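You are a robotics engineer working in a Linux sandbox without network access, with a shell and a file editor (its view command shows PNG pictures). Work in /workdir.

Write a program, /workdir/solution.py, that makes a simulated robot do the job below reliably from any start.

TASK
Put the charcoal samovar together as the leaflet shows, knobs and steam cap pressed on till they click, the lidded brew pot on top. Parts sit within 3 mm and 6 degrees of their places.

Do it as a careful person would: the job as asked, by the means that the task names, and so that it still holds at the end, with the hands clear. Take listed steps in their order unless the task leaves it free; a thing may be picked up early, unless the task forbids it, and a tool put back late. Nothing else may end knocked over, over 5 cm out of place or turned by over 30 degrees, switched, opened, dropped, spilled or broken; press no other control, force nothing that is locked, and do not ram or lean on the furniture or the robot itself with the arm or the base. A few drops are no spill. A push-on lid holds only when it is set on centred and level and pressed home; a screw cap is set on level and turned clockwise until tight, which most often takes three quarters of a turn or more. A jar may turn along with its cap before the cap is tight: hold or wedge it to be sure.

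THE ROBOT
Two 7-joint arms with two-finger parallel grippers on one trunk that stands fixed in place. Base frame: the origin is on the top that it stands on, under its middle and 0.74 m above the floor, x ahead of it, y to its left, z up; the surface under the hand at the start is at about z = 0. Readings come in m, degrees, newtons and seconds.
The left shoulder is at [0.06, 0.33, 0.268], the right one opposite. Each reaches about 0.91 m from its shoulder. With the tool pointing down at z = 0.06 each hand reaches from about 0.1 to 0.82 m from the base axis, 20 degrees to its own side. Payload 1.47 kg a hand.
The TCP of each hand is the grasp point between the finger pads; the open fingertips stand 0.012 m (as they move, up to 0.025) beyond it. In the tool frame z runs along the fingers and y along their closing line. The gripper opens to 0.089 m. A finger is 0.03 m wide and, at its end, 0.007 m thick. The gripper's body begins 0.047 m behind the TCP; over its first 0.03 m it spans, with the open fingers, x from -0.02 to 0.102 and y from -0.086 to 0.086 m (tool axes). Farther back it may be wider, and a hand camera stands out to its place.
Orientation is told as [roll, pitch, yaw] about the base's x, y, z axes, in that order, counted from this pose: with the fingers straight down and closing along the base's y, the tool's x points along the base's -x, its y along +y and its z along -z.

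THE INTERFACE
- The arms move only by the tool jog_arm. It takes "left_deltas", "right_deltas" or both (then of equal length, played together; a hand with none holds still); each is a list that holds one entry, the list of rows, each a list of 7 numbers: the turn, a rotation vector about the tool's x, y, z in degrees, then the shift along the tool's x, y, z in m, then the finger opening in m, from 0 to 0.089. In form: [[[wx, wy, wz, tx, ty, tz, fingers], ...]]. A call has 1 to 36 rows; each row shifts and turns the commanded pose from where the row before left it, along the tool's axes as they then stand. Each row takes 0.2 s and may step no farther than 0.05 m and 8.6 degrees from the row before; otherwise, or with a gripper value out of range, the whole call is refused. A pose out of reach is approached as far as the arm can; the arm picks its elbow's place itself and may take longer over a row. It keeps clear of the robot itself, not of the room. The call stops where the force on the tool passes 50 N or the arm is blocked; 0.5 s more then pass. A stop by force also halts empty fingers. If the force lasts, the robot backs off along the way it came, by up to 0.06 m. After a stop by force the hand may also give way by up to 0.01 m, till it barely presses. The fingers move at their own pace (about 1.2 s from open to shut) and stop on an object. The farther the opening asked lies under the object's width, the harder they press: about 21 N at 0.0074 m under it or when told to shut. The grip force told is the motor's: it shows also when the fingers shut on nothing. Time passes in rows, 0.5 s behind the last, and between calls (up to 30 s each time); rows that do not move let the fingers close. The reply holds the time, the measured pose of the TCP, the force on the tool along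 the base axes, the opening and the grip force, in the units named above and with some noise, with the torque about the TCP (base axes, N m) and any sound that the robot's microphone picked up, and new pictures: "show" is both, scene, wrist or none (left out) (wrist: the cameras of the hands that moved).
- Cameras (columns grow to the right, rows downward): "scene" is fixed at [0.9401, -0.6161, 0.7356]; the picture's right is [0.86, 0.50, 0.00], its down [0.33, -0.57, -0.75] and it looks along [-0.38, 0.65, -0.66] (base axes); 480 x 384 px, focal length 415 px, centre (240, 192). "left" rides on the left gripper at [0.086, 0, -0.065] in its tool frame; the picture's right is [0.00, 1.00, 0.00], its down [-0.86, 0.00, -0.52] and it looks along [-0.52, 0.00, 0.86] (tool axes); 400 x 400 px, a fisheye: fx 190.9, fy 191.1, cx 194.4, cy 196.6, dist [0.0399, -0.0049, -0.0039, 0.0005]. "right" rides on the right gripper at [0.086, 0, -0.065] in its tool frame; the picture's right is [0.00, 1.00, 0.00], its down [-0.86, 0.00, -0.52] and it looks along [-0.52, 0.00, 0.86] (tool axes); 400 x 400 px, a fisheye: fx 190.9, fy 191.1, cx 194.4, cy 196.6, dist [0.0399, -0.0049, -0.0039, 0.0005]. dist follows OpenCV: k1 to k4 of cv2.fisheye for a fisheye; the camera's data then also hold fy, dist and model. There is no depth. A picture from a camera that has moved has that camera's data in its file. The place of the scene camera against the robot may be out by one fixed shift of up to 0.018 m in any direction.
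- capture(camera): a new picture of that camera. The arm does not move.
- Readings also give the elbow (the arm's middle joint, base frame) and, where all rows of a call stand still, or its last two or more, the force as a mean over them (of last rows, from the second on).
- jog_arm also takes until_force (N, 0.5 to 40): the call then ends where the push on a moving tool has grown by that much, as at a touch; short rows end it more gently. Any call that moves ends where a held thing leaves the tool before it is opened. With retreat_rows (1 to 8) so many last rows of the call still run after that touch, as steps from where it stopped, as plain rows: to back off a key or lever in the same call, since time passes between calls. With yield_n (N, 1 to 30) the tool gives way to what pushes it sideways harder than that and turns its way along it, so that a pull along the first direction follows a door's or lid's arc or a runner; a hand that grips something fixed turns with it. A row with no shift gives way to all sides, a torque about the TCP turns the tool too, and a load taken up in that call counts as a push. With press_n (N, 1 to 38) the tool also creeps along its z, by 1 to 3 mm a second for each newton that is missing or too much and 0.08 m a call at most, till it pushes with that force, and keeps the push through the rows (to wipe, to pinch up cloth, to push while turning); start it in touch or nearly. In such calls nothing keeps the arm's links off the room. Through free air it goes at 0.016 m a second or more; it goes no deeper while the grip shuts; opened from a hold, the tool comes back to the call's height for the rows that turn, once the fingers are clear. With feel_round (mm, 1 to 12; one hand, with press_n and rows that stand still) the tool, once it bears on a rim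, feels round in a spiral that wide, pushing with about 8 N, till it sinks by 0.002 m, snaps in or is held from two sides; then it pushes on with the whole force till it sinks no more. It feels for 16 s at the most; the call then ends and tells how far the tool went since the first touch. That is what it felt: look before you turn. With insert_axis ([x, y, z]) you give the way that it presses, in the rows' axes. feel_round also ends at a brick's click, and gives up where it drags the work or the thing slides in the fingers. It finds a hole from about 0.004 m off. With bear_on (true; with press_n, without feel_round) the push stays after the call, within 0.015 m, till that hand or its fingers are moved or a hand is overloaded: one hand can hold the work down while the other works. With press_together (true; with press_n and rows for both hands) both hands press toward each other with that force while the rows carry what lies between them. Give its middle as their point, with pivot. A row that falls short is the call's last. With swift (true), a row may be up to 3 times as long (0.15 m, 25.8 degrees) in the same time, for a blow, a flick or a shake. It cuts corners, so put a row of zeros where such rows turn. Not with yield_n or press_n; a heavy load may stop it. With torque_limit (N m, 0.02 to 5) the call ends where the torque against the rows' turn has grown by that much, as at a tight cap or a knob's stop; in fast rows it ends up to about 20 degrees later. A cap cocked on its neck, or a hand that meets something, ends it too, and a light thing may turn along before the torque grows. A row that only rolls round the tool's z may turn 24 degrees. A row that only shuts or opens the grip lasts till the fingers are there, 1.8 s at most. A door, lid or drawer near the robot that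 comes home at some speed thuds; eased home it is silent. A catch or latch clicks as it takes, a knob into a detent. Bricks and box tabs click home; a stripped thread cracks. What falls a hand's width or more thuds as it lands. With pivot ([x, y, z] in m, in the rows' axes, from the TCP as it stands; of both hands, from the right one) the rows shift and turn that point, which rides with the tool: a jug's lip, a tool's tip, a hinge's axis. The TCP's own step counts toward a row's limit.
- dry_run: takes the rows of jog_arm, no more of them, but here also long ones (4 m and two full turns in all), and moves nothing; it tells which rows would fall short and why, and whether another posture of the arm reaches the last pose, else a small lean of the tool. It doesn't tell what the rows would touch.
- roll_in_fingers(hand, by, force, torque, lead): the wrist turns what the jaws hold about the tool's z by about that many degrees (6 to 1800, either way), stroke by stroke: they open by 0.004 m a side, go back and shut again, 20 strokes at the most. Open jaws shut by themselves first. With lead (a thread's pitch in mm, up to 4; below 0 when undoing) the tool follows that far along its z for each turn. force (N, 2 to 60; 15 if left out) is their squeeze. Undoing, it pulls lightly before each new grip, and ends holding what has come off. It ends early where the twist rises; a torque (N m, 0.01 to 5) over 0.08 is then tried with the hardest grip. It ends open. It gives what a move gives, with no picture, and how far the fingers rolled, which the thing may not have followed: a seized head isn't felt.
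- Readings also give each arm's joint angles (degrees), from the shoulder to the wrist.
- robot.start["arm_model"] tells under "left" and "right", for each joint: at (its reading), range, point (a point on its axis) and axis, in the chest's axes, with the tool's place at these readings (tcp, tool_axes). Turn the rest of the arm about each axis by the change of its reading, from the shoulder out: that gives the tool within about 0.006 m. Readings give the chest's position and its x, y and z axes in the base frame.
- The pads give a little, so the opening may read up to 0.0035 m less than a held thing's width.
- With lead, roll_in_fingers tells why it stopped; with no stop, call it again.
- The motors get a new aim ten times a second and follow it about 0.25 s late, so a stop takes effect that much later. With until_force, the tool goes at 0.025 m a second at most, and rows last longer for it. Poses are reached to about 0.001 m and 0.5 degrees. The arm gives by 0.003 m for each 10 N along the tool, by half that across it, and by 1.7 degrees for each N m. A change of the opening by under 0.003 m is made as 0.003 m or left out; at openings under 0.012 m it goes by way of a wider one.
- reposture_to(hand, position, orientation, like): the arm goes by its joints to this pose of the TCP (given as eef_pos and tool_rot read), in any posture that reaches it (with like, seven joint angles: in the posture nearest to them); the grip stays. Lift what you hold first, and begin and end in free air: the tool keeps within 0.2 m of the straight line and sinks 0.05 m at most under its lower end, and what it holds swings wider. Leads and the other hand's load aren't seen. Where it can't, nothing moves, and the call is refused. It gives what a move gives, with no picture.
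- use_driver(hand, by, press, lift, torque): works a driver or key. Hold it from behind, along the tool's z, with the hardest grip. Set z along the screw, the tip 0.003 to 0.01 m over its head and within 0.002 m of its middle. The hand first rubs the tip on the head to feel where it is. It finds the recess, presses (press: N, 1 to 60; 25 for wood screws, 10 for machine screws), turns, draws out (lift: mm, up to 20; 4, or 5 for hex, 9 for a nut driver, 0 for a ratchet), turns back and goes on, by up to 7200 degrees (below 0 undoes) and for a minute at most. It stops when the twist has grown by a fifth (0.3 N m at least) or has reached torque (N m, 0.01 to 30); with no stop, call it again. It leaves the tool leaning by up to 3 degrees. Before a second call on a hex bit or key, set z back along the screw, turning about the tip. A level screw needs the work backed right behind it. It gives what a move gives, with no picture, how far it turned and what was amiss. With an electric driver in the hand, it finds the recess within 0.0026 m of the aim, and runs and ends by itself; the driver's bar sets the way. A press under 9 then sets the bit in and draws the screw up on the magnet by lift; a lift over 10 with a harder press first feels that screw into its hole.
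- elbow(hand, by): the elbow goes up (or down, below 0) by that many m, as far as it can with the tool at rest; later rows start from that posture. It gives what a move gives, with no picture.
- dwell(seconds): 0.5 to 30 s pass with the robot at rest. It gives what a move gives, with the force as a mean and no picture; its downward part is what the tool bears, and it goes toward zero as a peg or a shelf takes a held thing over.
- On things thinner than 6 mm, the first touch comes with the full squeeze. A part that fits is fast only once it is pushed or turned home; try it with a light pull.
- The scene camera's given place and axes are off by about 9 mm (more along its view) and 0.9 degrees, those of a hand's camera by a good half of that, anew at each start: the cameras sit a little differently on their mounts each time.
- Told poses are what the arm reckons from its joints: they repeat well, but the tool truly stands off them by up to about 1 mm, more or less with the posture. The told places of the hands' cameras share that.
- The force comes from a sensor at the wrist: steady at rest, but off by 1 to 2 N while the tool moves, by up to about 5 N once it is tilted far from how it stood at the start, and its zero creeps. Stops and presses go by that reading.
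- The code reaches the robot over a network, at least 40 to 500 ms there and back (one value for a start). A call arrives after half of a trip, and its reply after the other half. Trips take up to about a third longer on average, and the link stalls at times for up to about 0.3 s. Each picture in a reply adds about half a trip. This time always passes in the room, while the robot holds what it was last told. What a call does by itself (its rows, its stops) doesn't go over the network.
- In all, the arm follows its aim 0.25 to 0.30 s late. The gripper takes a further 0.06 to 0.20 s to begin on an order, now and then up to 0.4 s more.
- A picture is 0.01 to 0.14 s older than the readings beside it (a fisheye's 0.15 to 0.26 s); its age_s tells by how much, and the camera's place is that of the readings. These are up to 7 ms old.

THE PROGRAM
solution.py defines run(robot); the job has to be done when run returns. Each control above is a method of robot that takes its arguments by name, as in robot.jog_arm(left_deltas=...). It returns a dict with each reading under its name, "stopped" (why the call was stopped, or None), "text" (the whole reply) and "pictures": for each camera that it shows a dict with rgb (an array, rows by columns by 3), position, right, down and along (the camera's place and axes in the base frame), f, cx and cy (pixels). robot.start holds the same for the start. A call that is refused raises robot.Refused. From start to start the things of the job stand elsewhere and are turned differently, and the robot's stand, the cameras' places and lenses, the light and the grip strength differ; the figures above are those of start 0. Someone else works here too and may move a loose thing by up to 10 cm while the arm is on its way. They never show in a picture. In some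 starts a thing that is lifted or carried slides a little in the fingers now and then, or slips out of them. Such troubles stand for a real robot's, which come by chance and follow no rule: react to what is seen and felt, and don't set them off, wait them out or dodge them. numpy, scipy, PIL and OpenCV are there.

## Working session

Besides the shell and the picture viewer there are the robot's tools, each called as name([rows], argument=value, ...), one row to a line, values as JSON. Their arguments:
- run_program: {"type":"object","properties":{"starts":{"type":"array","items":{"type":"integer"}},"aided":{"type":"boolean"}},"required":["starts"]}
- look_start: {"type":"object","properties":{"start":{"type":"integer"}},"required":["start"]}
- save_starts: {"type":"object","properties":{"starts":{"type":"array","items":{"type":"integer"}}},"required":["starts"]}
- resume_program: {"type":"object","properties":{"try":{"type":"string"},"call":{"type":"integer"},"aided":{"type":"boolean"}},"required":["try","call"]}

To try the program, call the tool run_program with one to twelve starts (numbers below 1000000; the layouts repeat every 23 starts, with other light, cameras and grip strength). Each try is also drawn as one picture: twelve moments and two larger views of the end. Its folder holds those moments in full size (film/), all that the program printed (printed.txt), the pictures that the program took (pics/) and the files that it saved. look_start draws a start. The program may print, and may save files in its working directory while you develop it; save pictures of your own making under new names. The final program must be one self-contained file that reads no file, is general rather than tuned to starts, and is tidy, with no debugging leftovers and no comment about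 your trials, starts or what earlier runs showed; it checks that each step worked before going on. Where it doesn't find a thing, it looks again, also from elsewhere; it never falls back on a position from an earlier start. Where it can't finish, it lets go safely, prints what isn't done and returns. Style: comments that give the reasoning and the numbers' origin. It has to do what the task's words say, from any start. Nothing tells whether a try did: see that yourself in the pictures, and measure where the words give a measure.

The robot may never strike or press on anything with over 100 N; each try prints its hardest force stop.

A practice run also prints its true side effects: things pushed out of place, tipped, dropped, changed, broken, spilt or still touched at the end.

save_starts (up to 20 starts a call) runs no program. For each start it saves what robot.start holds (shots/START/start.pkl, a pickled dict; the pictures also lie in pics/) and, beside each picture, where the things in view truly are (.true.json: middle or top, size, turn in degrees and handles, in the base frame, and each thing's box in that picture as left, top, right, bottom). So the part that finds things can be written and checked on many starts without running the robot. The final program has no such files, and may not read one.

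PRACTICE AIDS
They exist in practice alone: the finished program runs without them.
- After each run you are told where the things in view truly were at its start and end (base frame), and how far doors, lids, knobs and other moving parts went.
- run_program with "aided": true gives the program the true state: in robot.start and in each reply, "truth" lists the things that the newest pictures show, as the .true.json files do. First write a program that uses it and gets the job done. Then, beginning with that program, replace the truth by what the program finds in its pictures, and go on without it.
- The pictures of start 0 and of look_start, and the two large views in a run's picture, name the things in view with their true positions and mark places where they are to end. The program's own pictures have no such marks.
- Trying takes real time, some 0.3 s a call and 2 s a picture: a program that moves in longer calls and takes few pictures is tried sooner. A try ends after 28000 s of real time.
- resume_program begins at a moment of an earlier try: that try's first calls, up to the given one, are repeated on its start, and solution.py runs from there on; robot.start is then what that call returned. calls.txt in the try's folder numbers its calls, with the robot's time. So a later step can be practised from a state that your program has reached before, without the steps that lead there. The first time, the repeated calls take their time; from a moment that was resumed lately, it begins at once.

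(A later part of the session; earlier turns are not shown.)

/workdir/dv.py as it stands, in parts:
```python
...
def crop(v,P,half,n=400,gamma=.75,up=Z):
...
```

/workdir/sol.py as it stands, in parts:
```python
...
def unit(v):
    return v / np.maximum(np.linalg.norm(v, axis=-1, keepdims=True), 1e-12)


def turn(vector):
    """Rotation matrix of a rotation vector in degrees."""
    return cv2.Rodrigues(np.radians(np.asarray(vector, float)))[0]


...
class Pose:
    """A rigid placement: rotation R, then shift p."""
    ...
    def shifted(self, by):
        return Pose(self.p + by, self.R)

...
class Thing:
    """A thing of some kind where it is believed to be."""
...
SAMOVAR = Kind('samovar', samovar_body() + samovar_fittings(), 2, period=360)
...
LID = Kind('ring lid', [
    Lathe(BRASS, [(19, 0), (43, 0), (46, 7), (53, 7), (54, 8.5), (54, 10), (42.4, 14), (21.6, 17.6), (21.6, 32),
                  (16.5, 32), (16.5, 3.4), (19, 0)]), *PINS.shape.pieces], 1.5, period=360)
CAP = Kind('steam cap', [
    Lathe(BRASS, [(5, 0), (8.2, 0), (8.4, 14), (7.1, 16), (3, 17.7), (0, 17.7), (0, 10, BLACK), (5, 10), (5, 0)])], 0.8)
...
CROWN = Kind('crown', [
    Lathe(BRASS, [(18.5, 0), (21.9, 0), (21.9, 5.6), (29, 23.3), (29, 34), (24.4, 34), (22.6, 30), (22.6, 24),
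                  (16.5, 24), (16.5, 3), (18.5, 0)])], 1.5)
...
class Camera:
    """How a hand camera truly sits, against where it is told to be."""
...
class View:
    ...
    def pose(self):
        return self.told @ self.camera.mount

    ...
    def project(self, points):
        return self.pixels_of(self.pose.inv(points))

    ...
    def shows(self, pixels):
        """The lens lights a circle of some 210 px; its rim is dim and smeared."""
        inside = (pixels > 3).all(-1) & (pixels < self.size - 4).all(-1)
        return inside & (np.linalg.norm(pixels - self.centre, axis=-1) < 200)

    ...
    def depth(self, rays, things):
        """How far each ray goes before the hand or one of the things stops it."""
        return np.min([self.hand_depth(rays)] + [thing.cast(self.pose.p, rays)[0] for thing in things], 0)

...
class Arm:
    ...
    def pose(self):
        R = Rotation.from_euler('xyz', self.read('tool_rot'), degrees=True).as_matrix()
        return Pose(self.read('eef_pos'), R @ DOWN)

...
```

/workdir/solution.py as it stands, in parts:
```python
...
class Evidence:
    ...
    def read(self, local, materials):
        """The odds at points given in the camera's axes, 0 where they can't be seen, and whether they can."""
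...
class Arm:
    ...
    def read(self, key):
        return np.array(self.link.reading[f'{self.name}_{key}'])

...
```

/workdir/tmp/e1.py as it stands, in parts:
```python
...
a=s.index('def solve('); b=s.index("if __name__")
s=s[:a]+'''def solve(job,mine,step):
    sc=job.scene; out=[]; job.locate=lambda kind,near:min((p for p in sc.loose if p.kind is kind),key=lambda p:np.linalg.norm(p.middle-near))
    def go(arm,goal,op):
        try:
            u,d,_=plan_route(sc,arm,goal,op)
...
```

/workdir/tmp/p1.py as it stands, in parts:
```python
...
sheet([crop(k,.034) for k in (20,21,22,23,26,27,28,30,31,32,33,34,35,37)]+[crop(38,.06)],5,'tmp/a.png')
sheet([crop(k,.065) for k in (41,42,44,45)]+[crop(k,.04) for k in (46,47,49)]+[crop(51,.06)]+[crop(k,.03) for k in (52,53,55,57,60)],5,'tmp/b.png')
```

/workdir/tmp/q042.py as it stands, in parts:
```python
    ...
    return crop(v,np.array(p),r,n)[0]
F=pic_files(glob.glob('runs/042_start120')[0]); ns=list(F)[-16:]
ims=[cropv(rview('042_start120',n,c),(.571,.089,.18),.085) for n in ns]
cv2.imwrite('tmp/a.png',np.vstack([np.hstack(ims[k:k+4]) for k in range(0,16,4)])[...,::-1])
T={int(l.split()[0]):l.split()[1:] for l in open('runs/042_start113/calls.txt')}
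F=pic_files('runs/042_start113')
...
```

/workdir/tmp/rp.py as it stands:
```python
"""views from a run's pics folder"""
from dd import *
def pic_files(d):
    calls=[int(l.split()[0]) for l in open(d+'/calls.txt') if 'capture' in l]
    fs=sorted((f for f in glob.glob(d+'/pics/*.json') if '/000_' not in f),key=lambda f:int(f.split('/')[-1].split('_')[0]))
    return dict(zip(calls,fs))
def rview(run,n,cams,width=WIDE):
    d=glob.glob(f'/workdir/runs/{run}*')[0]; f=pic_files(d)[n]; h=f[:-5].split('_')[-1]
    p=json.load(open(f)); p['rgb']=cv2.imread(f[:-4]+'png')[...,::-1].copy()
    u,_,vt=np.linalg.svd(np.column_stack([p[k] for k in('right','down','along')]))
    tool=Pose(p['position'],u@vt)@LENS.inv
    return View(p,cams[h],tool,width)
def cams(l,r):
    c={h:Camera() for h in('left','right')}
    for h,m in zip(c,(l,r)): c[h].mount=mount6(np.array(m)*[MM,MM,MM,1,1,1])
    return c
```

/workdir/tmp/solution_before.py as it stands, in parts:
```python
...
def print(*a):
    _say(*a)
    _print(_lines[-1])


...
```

View /workdir/tmp/a.png

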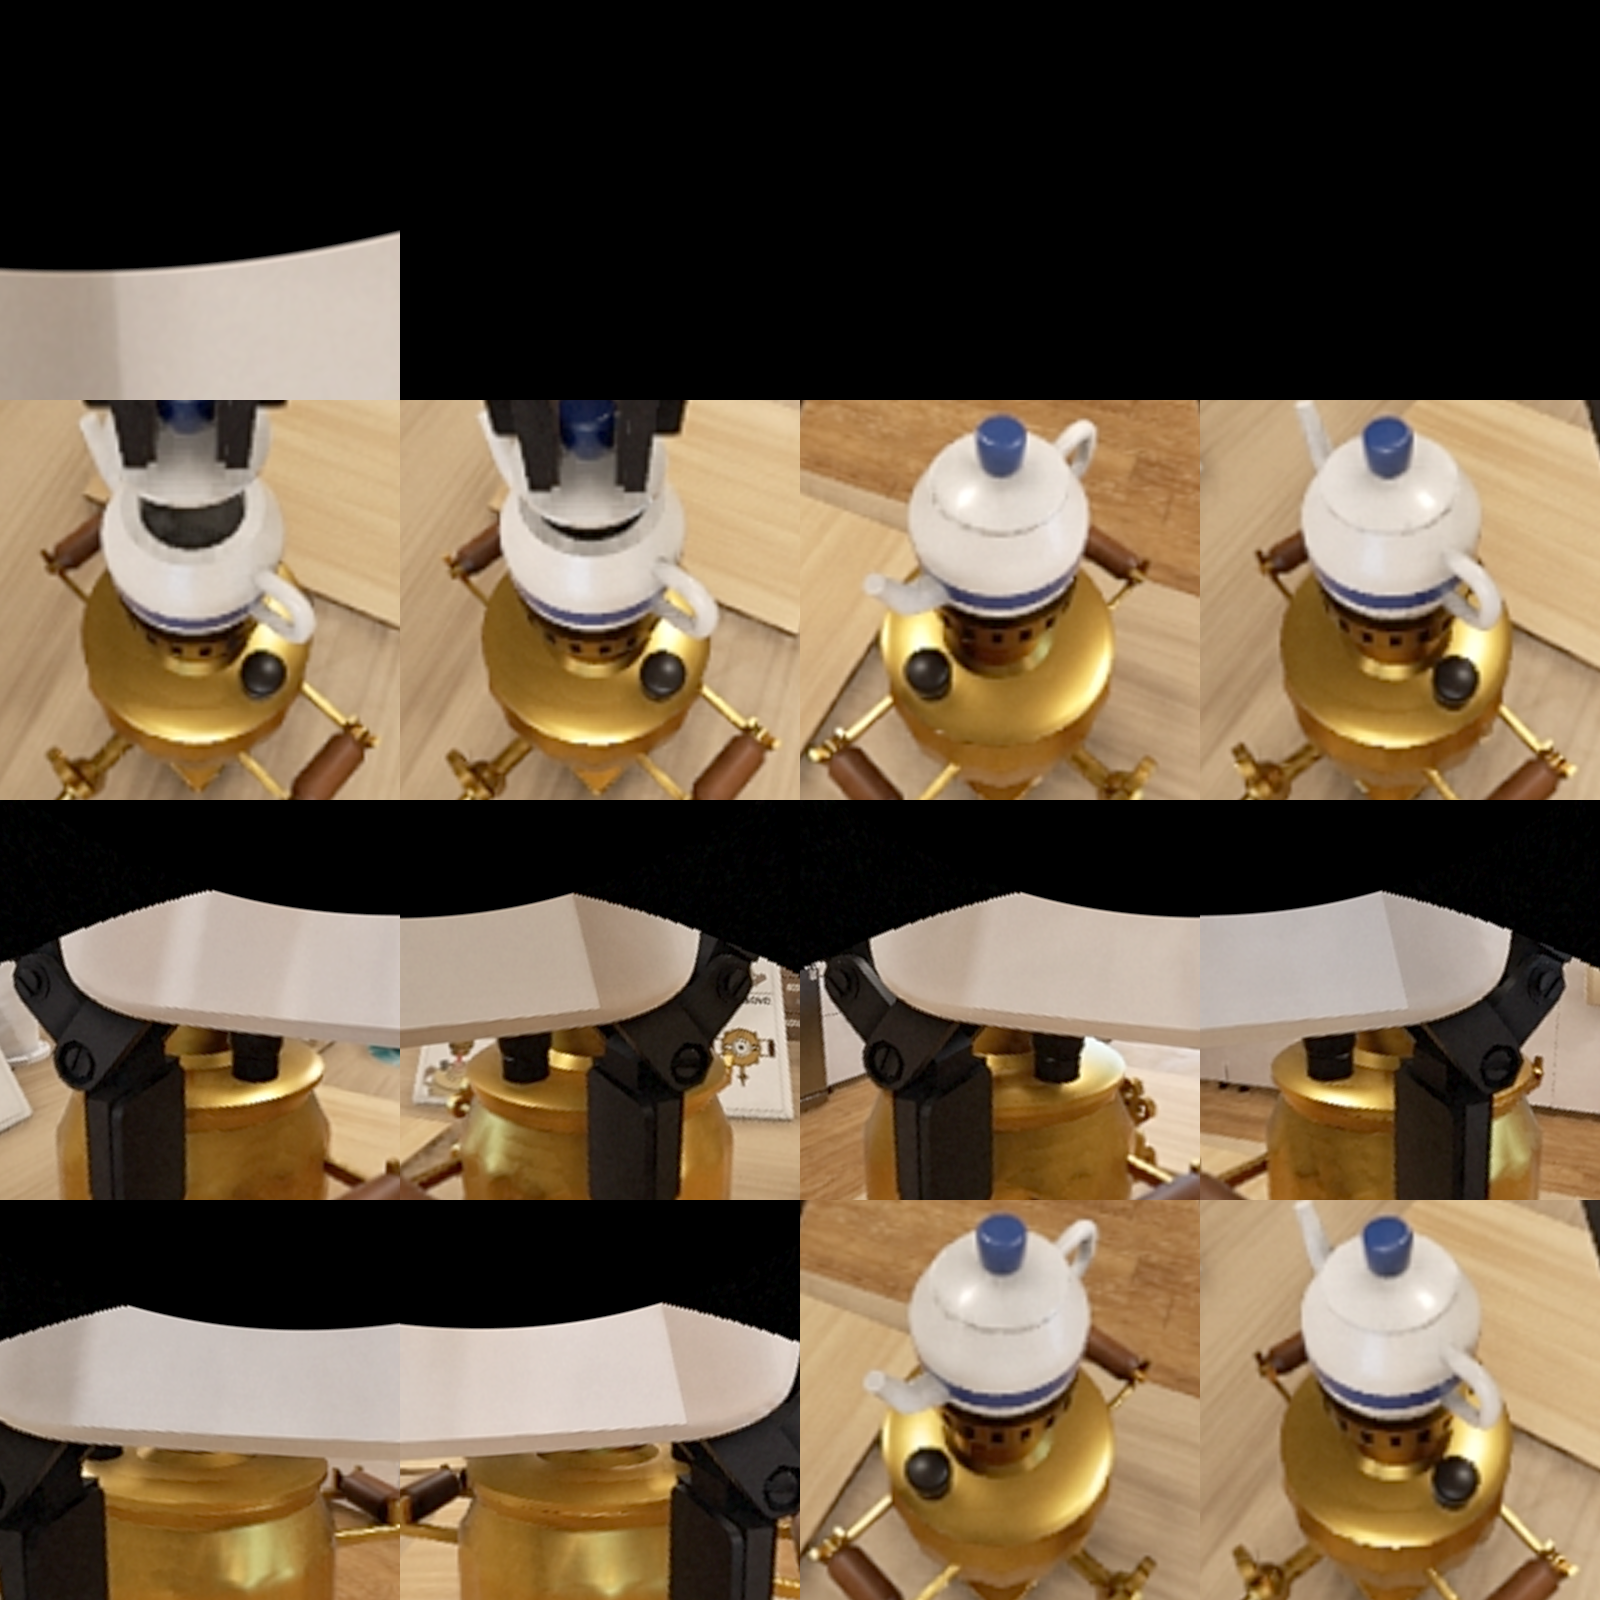

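```bash
cd /workdir; cat > tmp/q042b.py <<'E'
from rp import *
c={h:Camera() for h in('left','right')}
np.set_printoptions(precision=1,suppress=True)
F=pic_files(glob.glob('runs/042_start120')[0])
sam=Pose((.5705,.0885,0),turn(Z*-22)); seat=sam@Pose((0,.04,.1565))
cap=Thing(CAP,seat)
hid=[Thing(SAMOVAR,sam),Thing(LID,sam.shifted(Z*.143)),Thing(CROWN,sam.shifted(Z*.175))]
ims=[]
for n in list(F)[::-1]:
    v=rview('042_start120',n,c,.05); eye=v.pose.p; r=unit(cap.middle-eye)[None]; d=np.linalg.norm(cap.middle-eye)
    if d<.3 and v.shows(v.project(cap.middle)) and v.depth(r,hid)[0]>d and (eye-sam.p)@sam.R[:,1]>-.03:
        im=crop(v,cap.middle,.05,400)[0].copy(); cv2.putText(im,str(n),(5,25),0,.9,(0,255,255),2); ims.append(im)
    if len(ims)==8: break
cv2.imwrite('tmp/a.png',np.vstack([np.hstack(ims[:4]),np.hstack(ims[4:8])])[...,::-1])
F=pic_files('runs/042_start113')
cv2.imwrite('tmp/b.png',np.hstack([cv2.resize(cv2.imread(F[n][:-4]+'png'),(500,500)) for n in (585,589,595)]))
E
./py tmp/q042b.py
```

```text
(no output)
```

View /workdir/tmp/a.png

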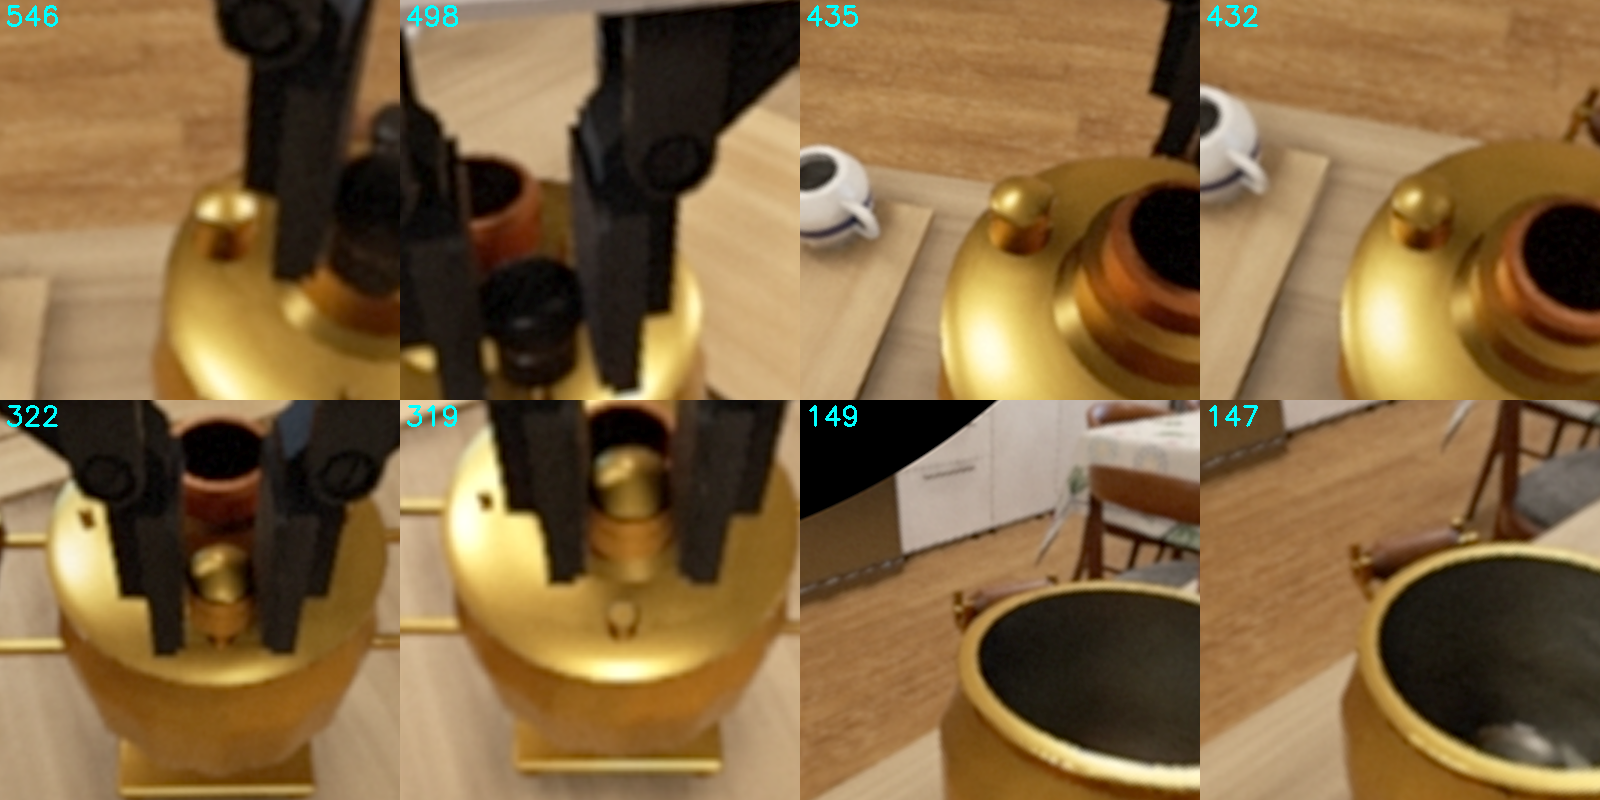

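View /workdir/tmp/b.png

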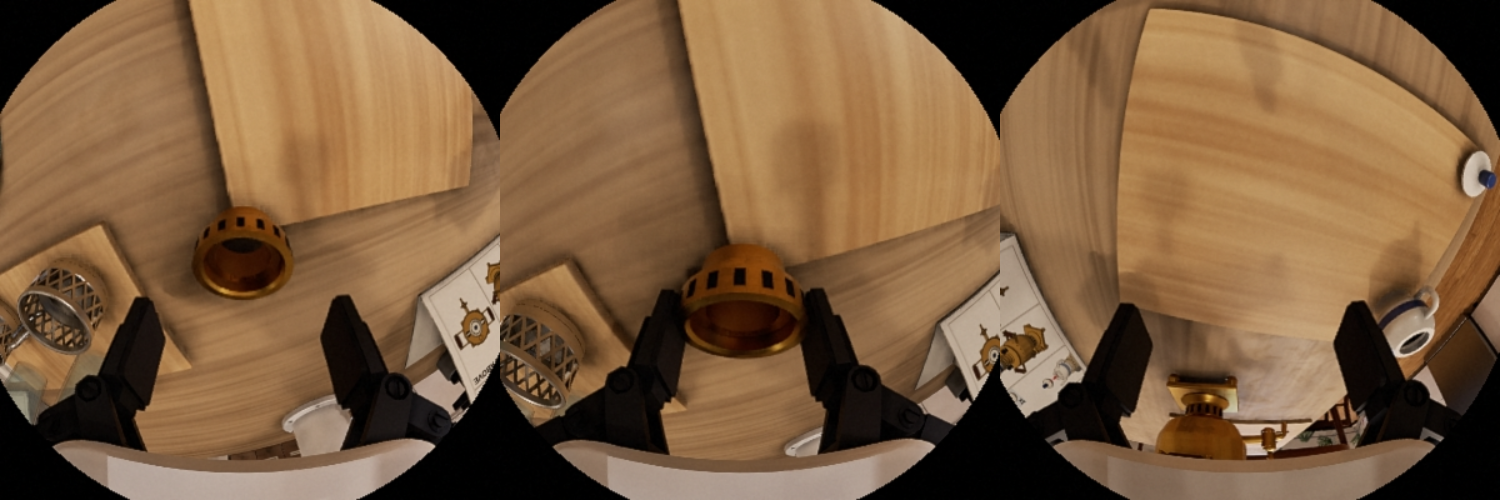

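```bash
cd /workdir && cmp solution.py tmp/sol_042.py && echo "identical to the tested build" && python3 -c "import ast;ast.parse(open('solution.py').read());print('parses')" && wc -l solution.py && grep -nE "^(import|from) " solution.py && (grep -nE "truth|open\(|pickle|imwrite|np\.load|np\.save|\.save\(" solution.py || echo "no file access, no truth")
```

```text
identical to the tested build
parses
2286 solution.py
12:from collections import Counter, namedtuple
13:from contextlib import suppress
14:from copy import copy
15:from functools import cache, cached_property
16:from itertools import pairwise, product
18:import cv2
19:import numpy as np
20:from scipy import ndimage
21:from scipy.spatial import KDTree
22:from scipy.spatial.transform import Rotation
no file access, no truth
```

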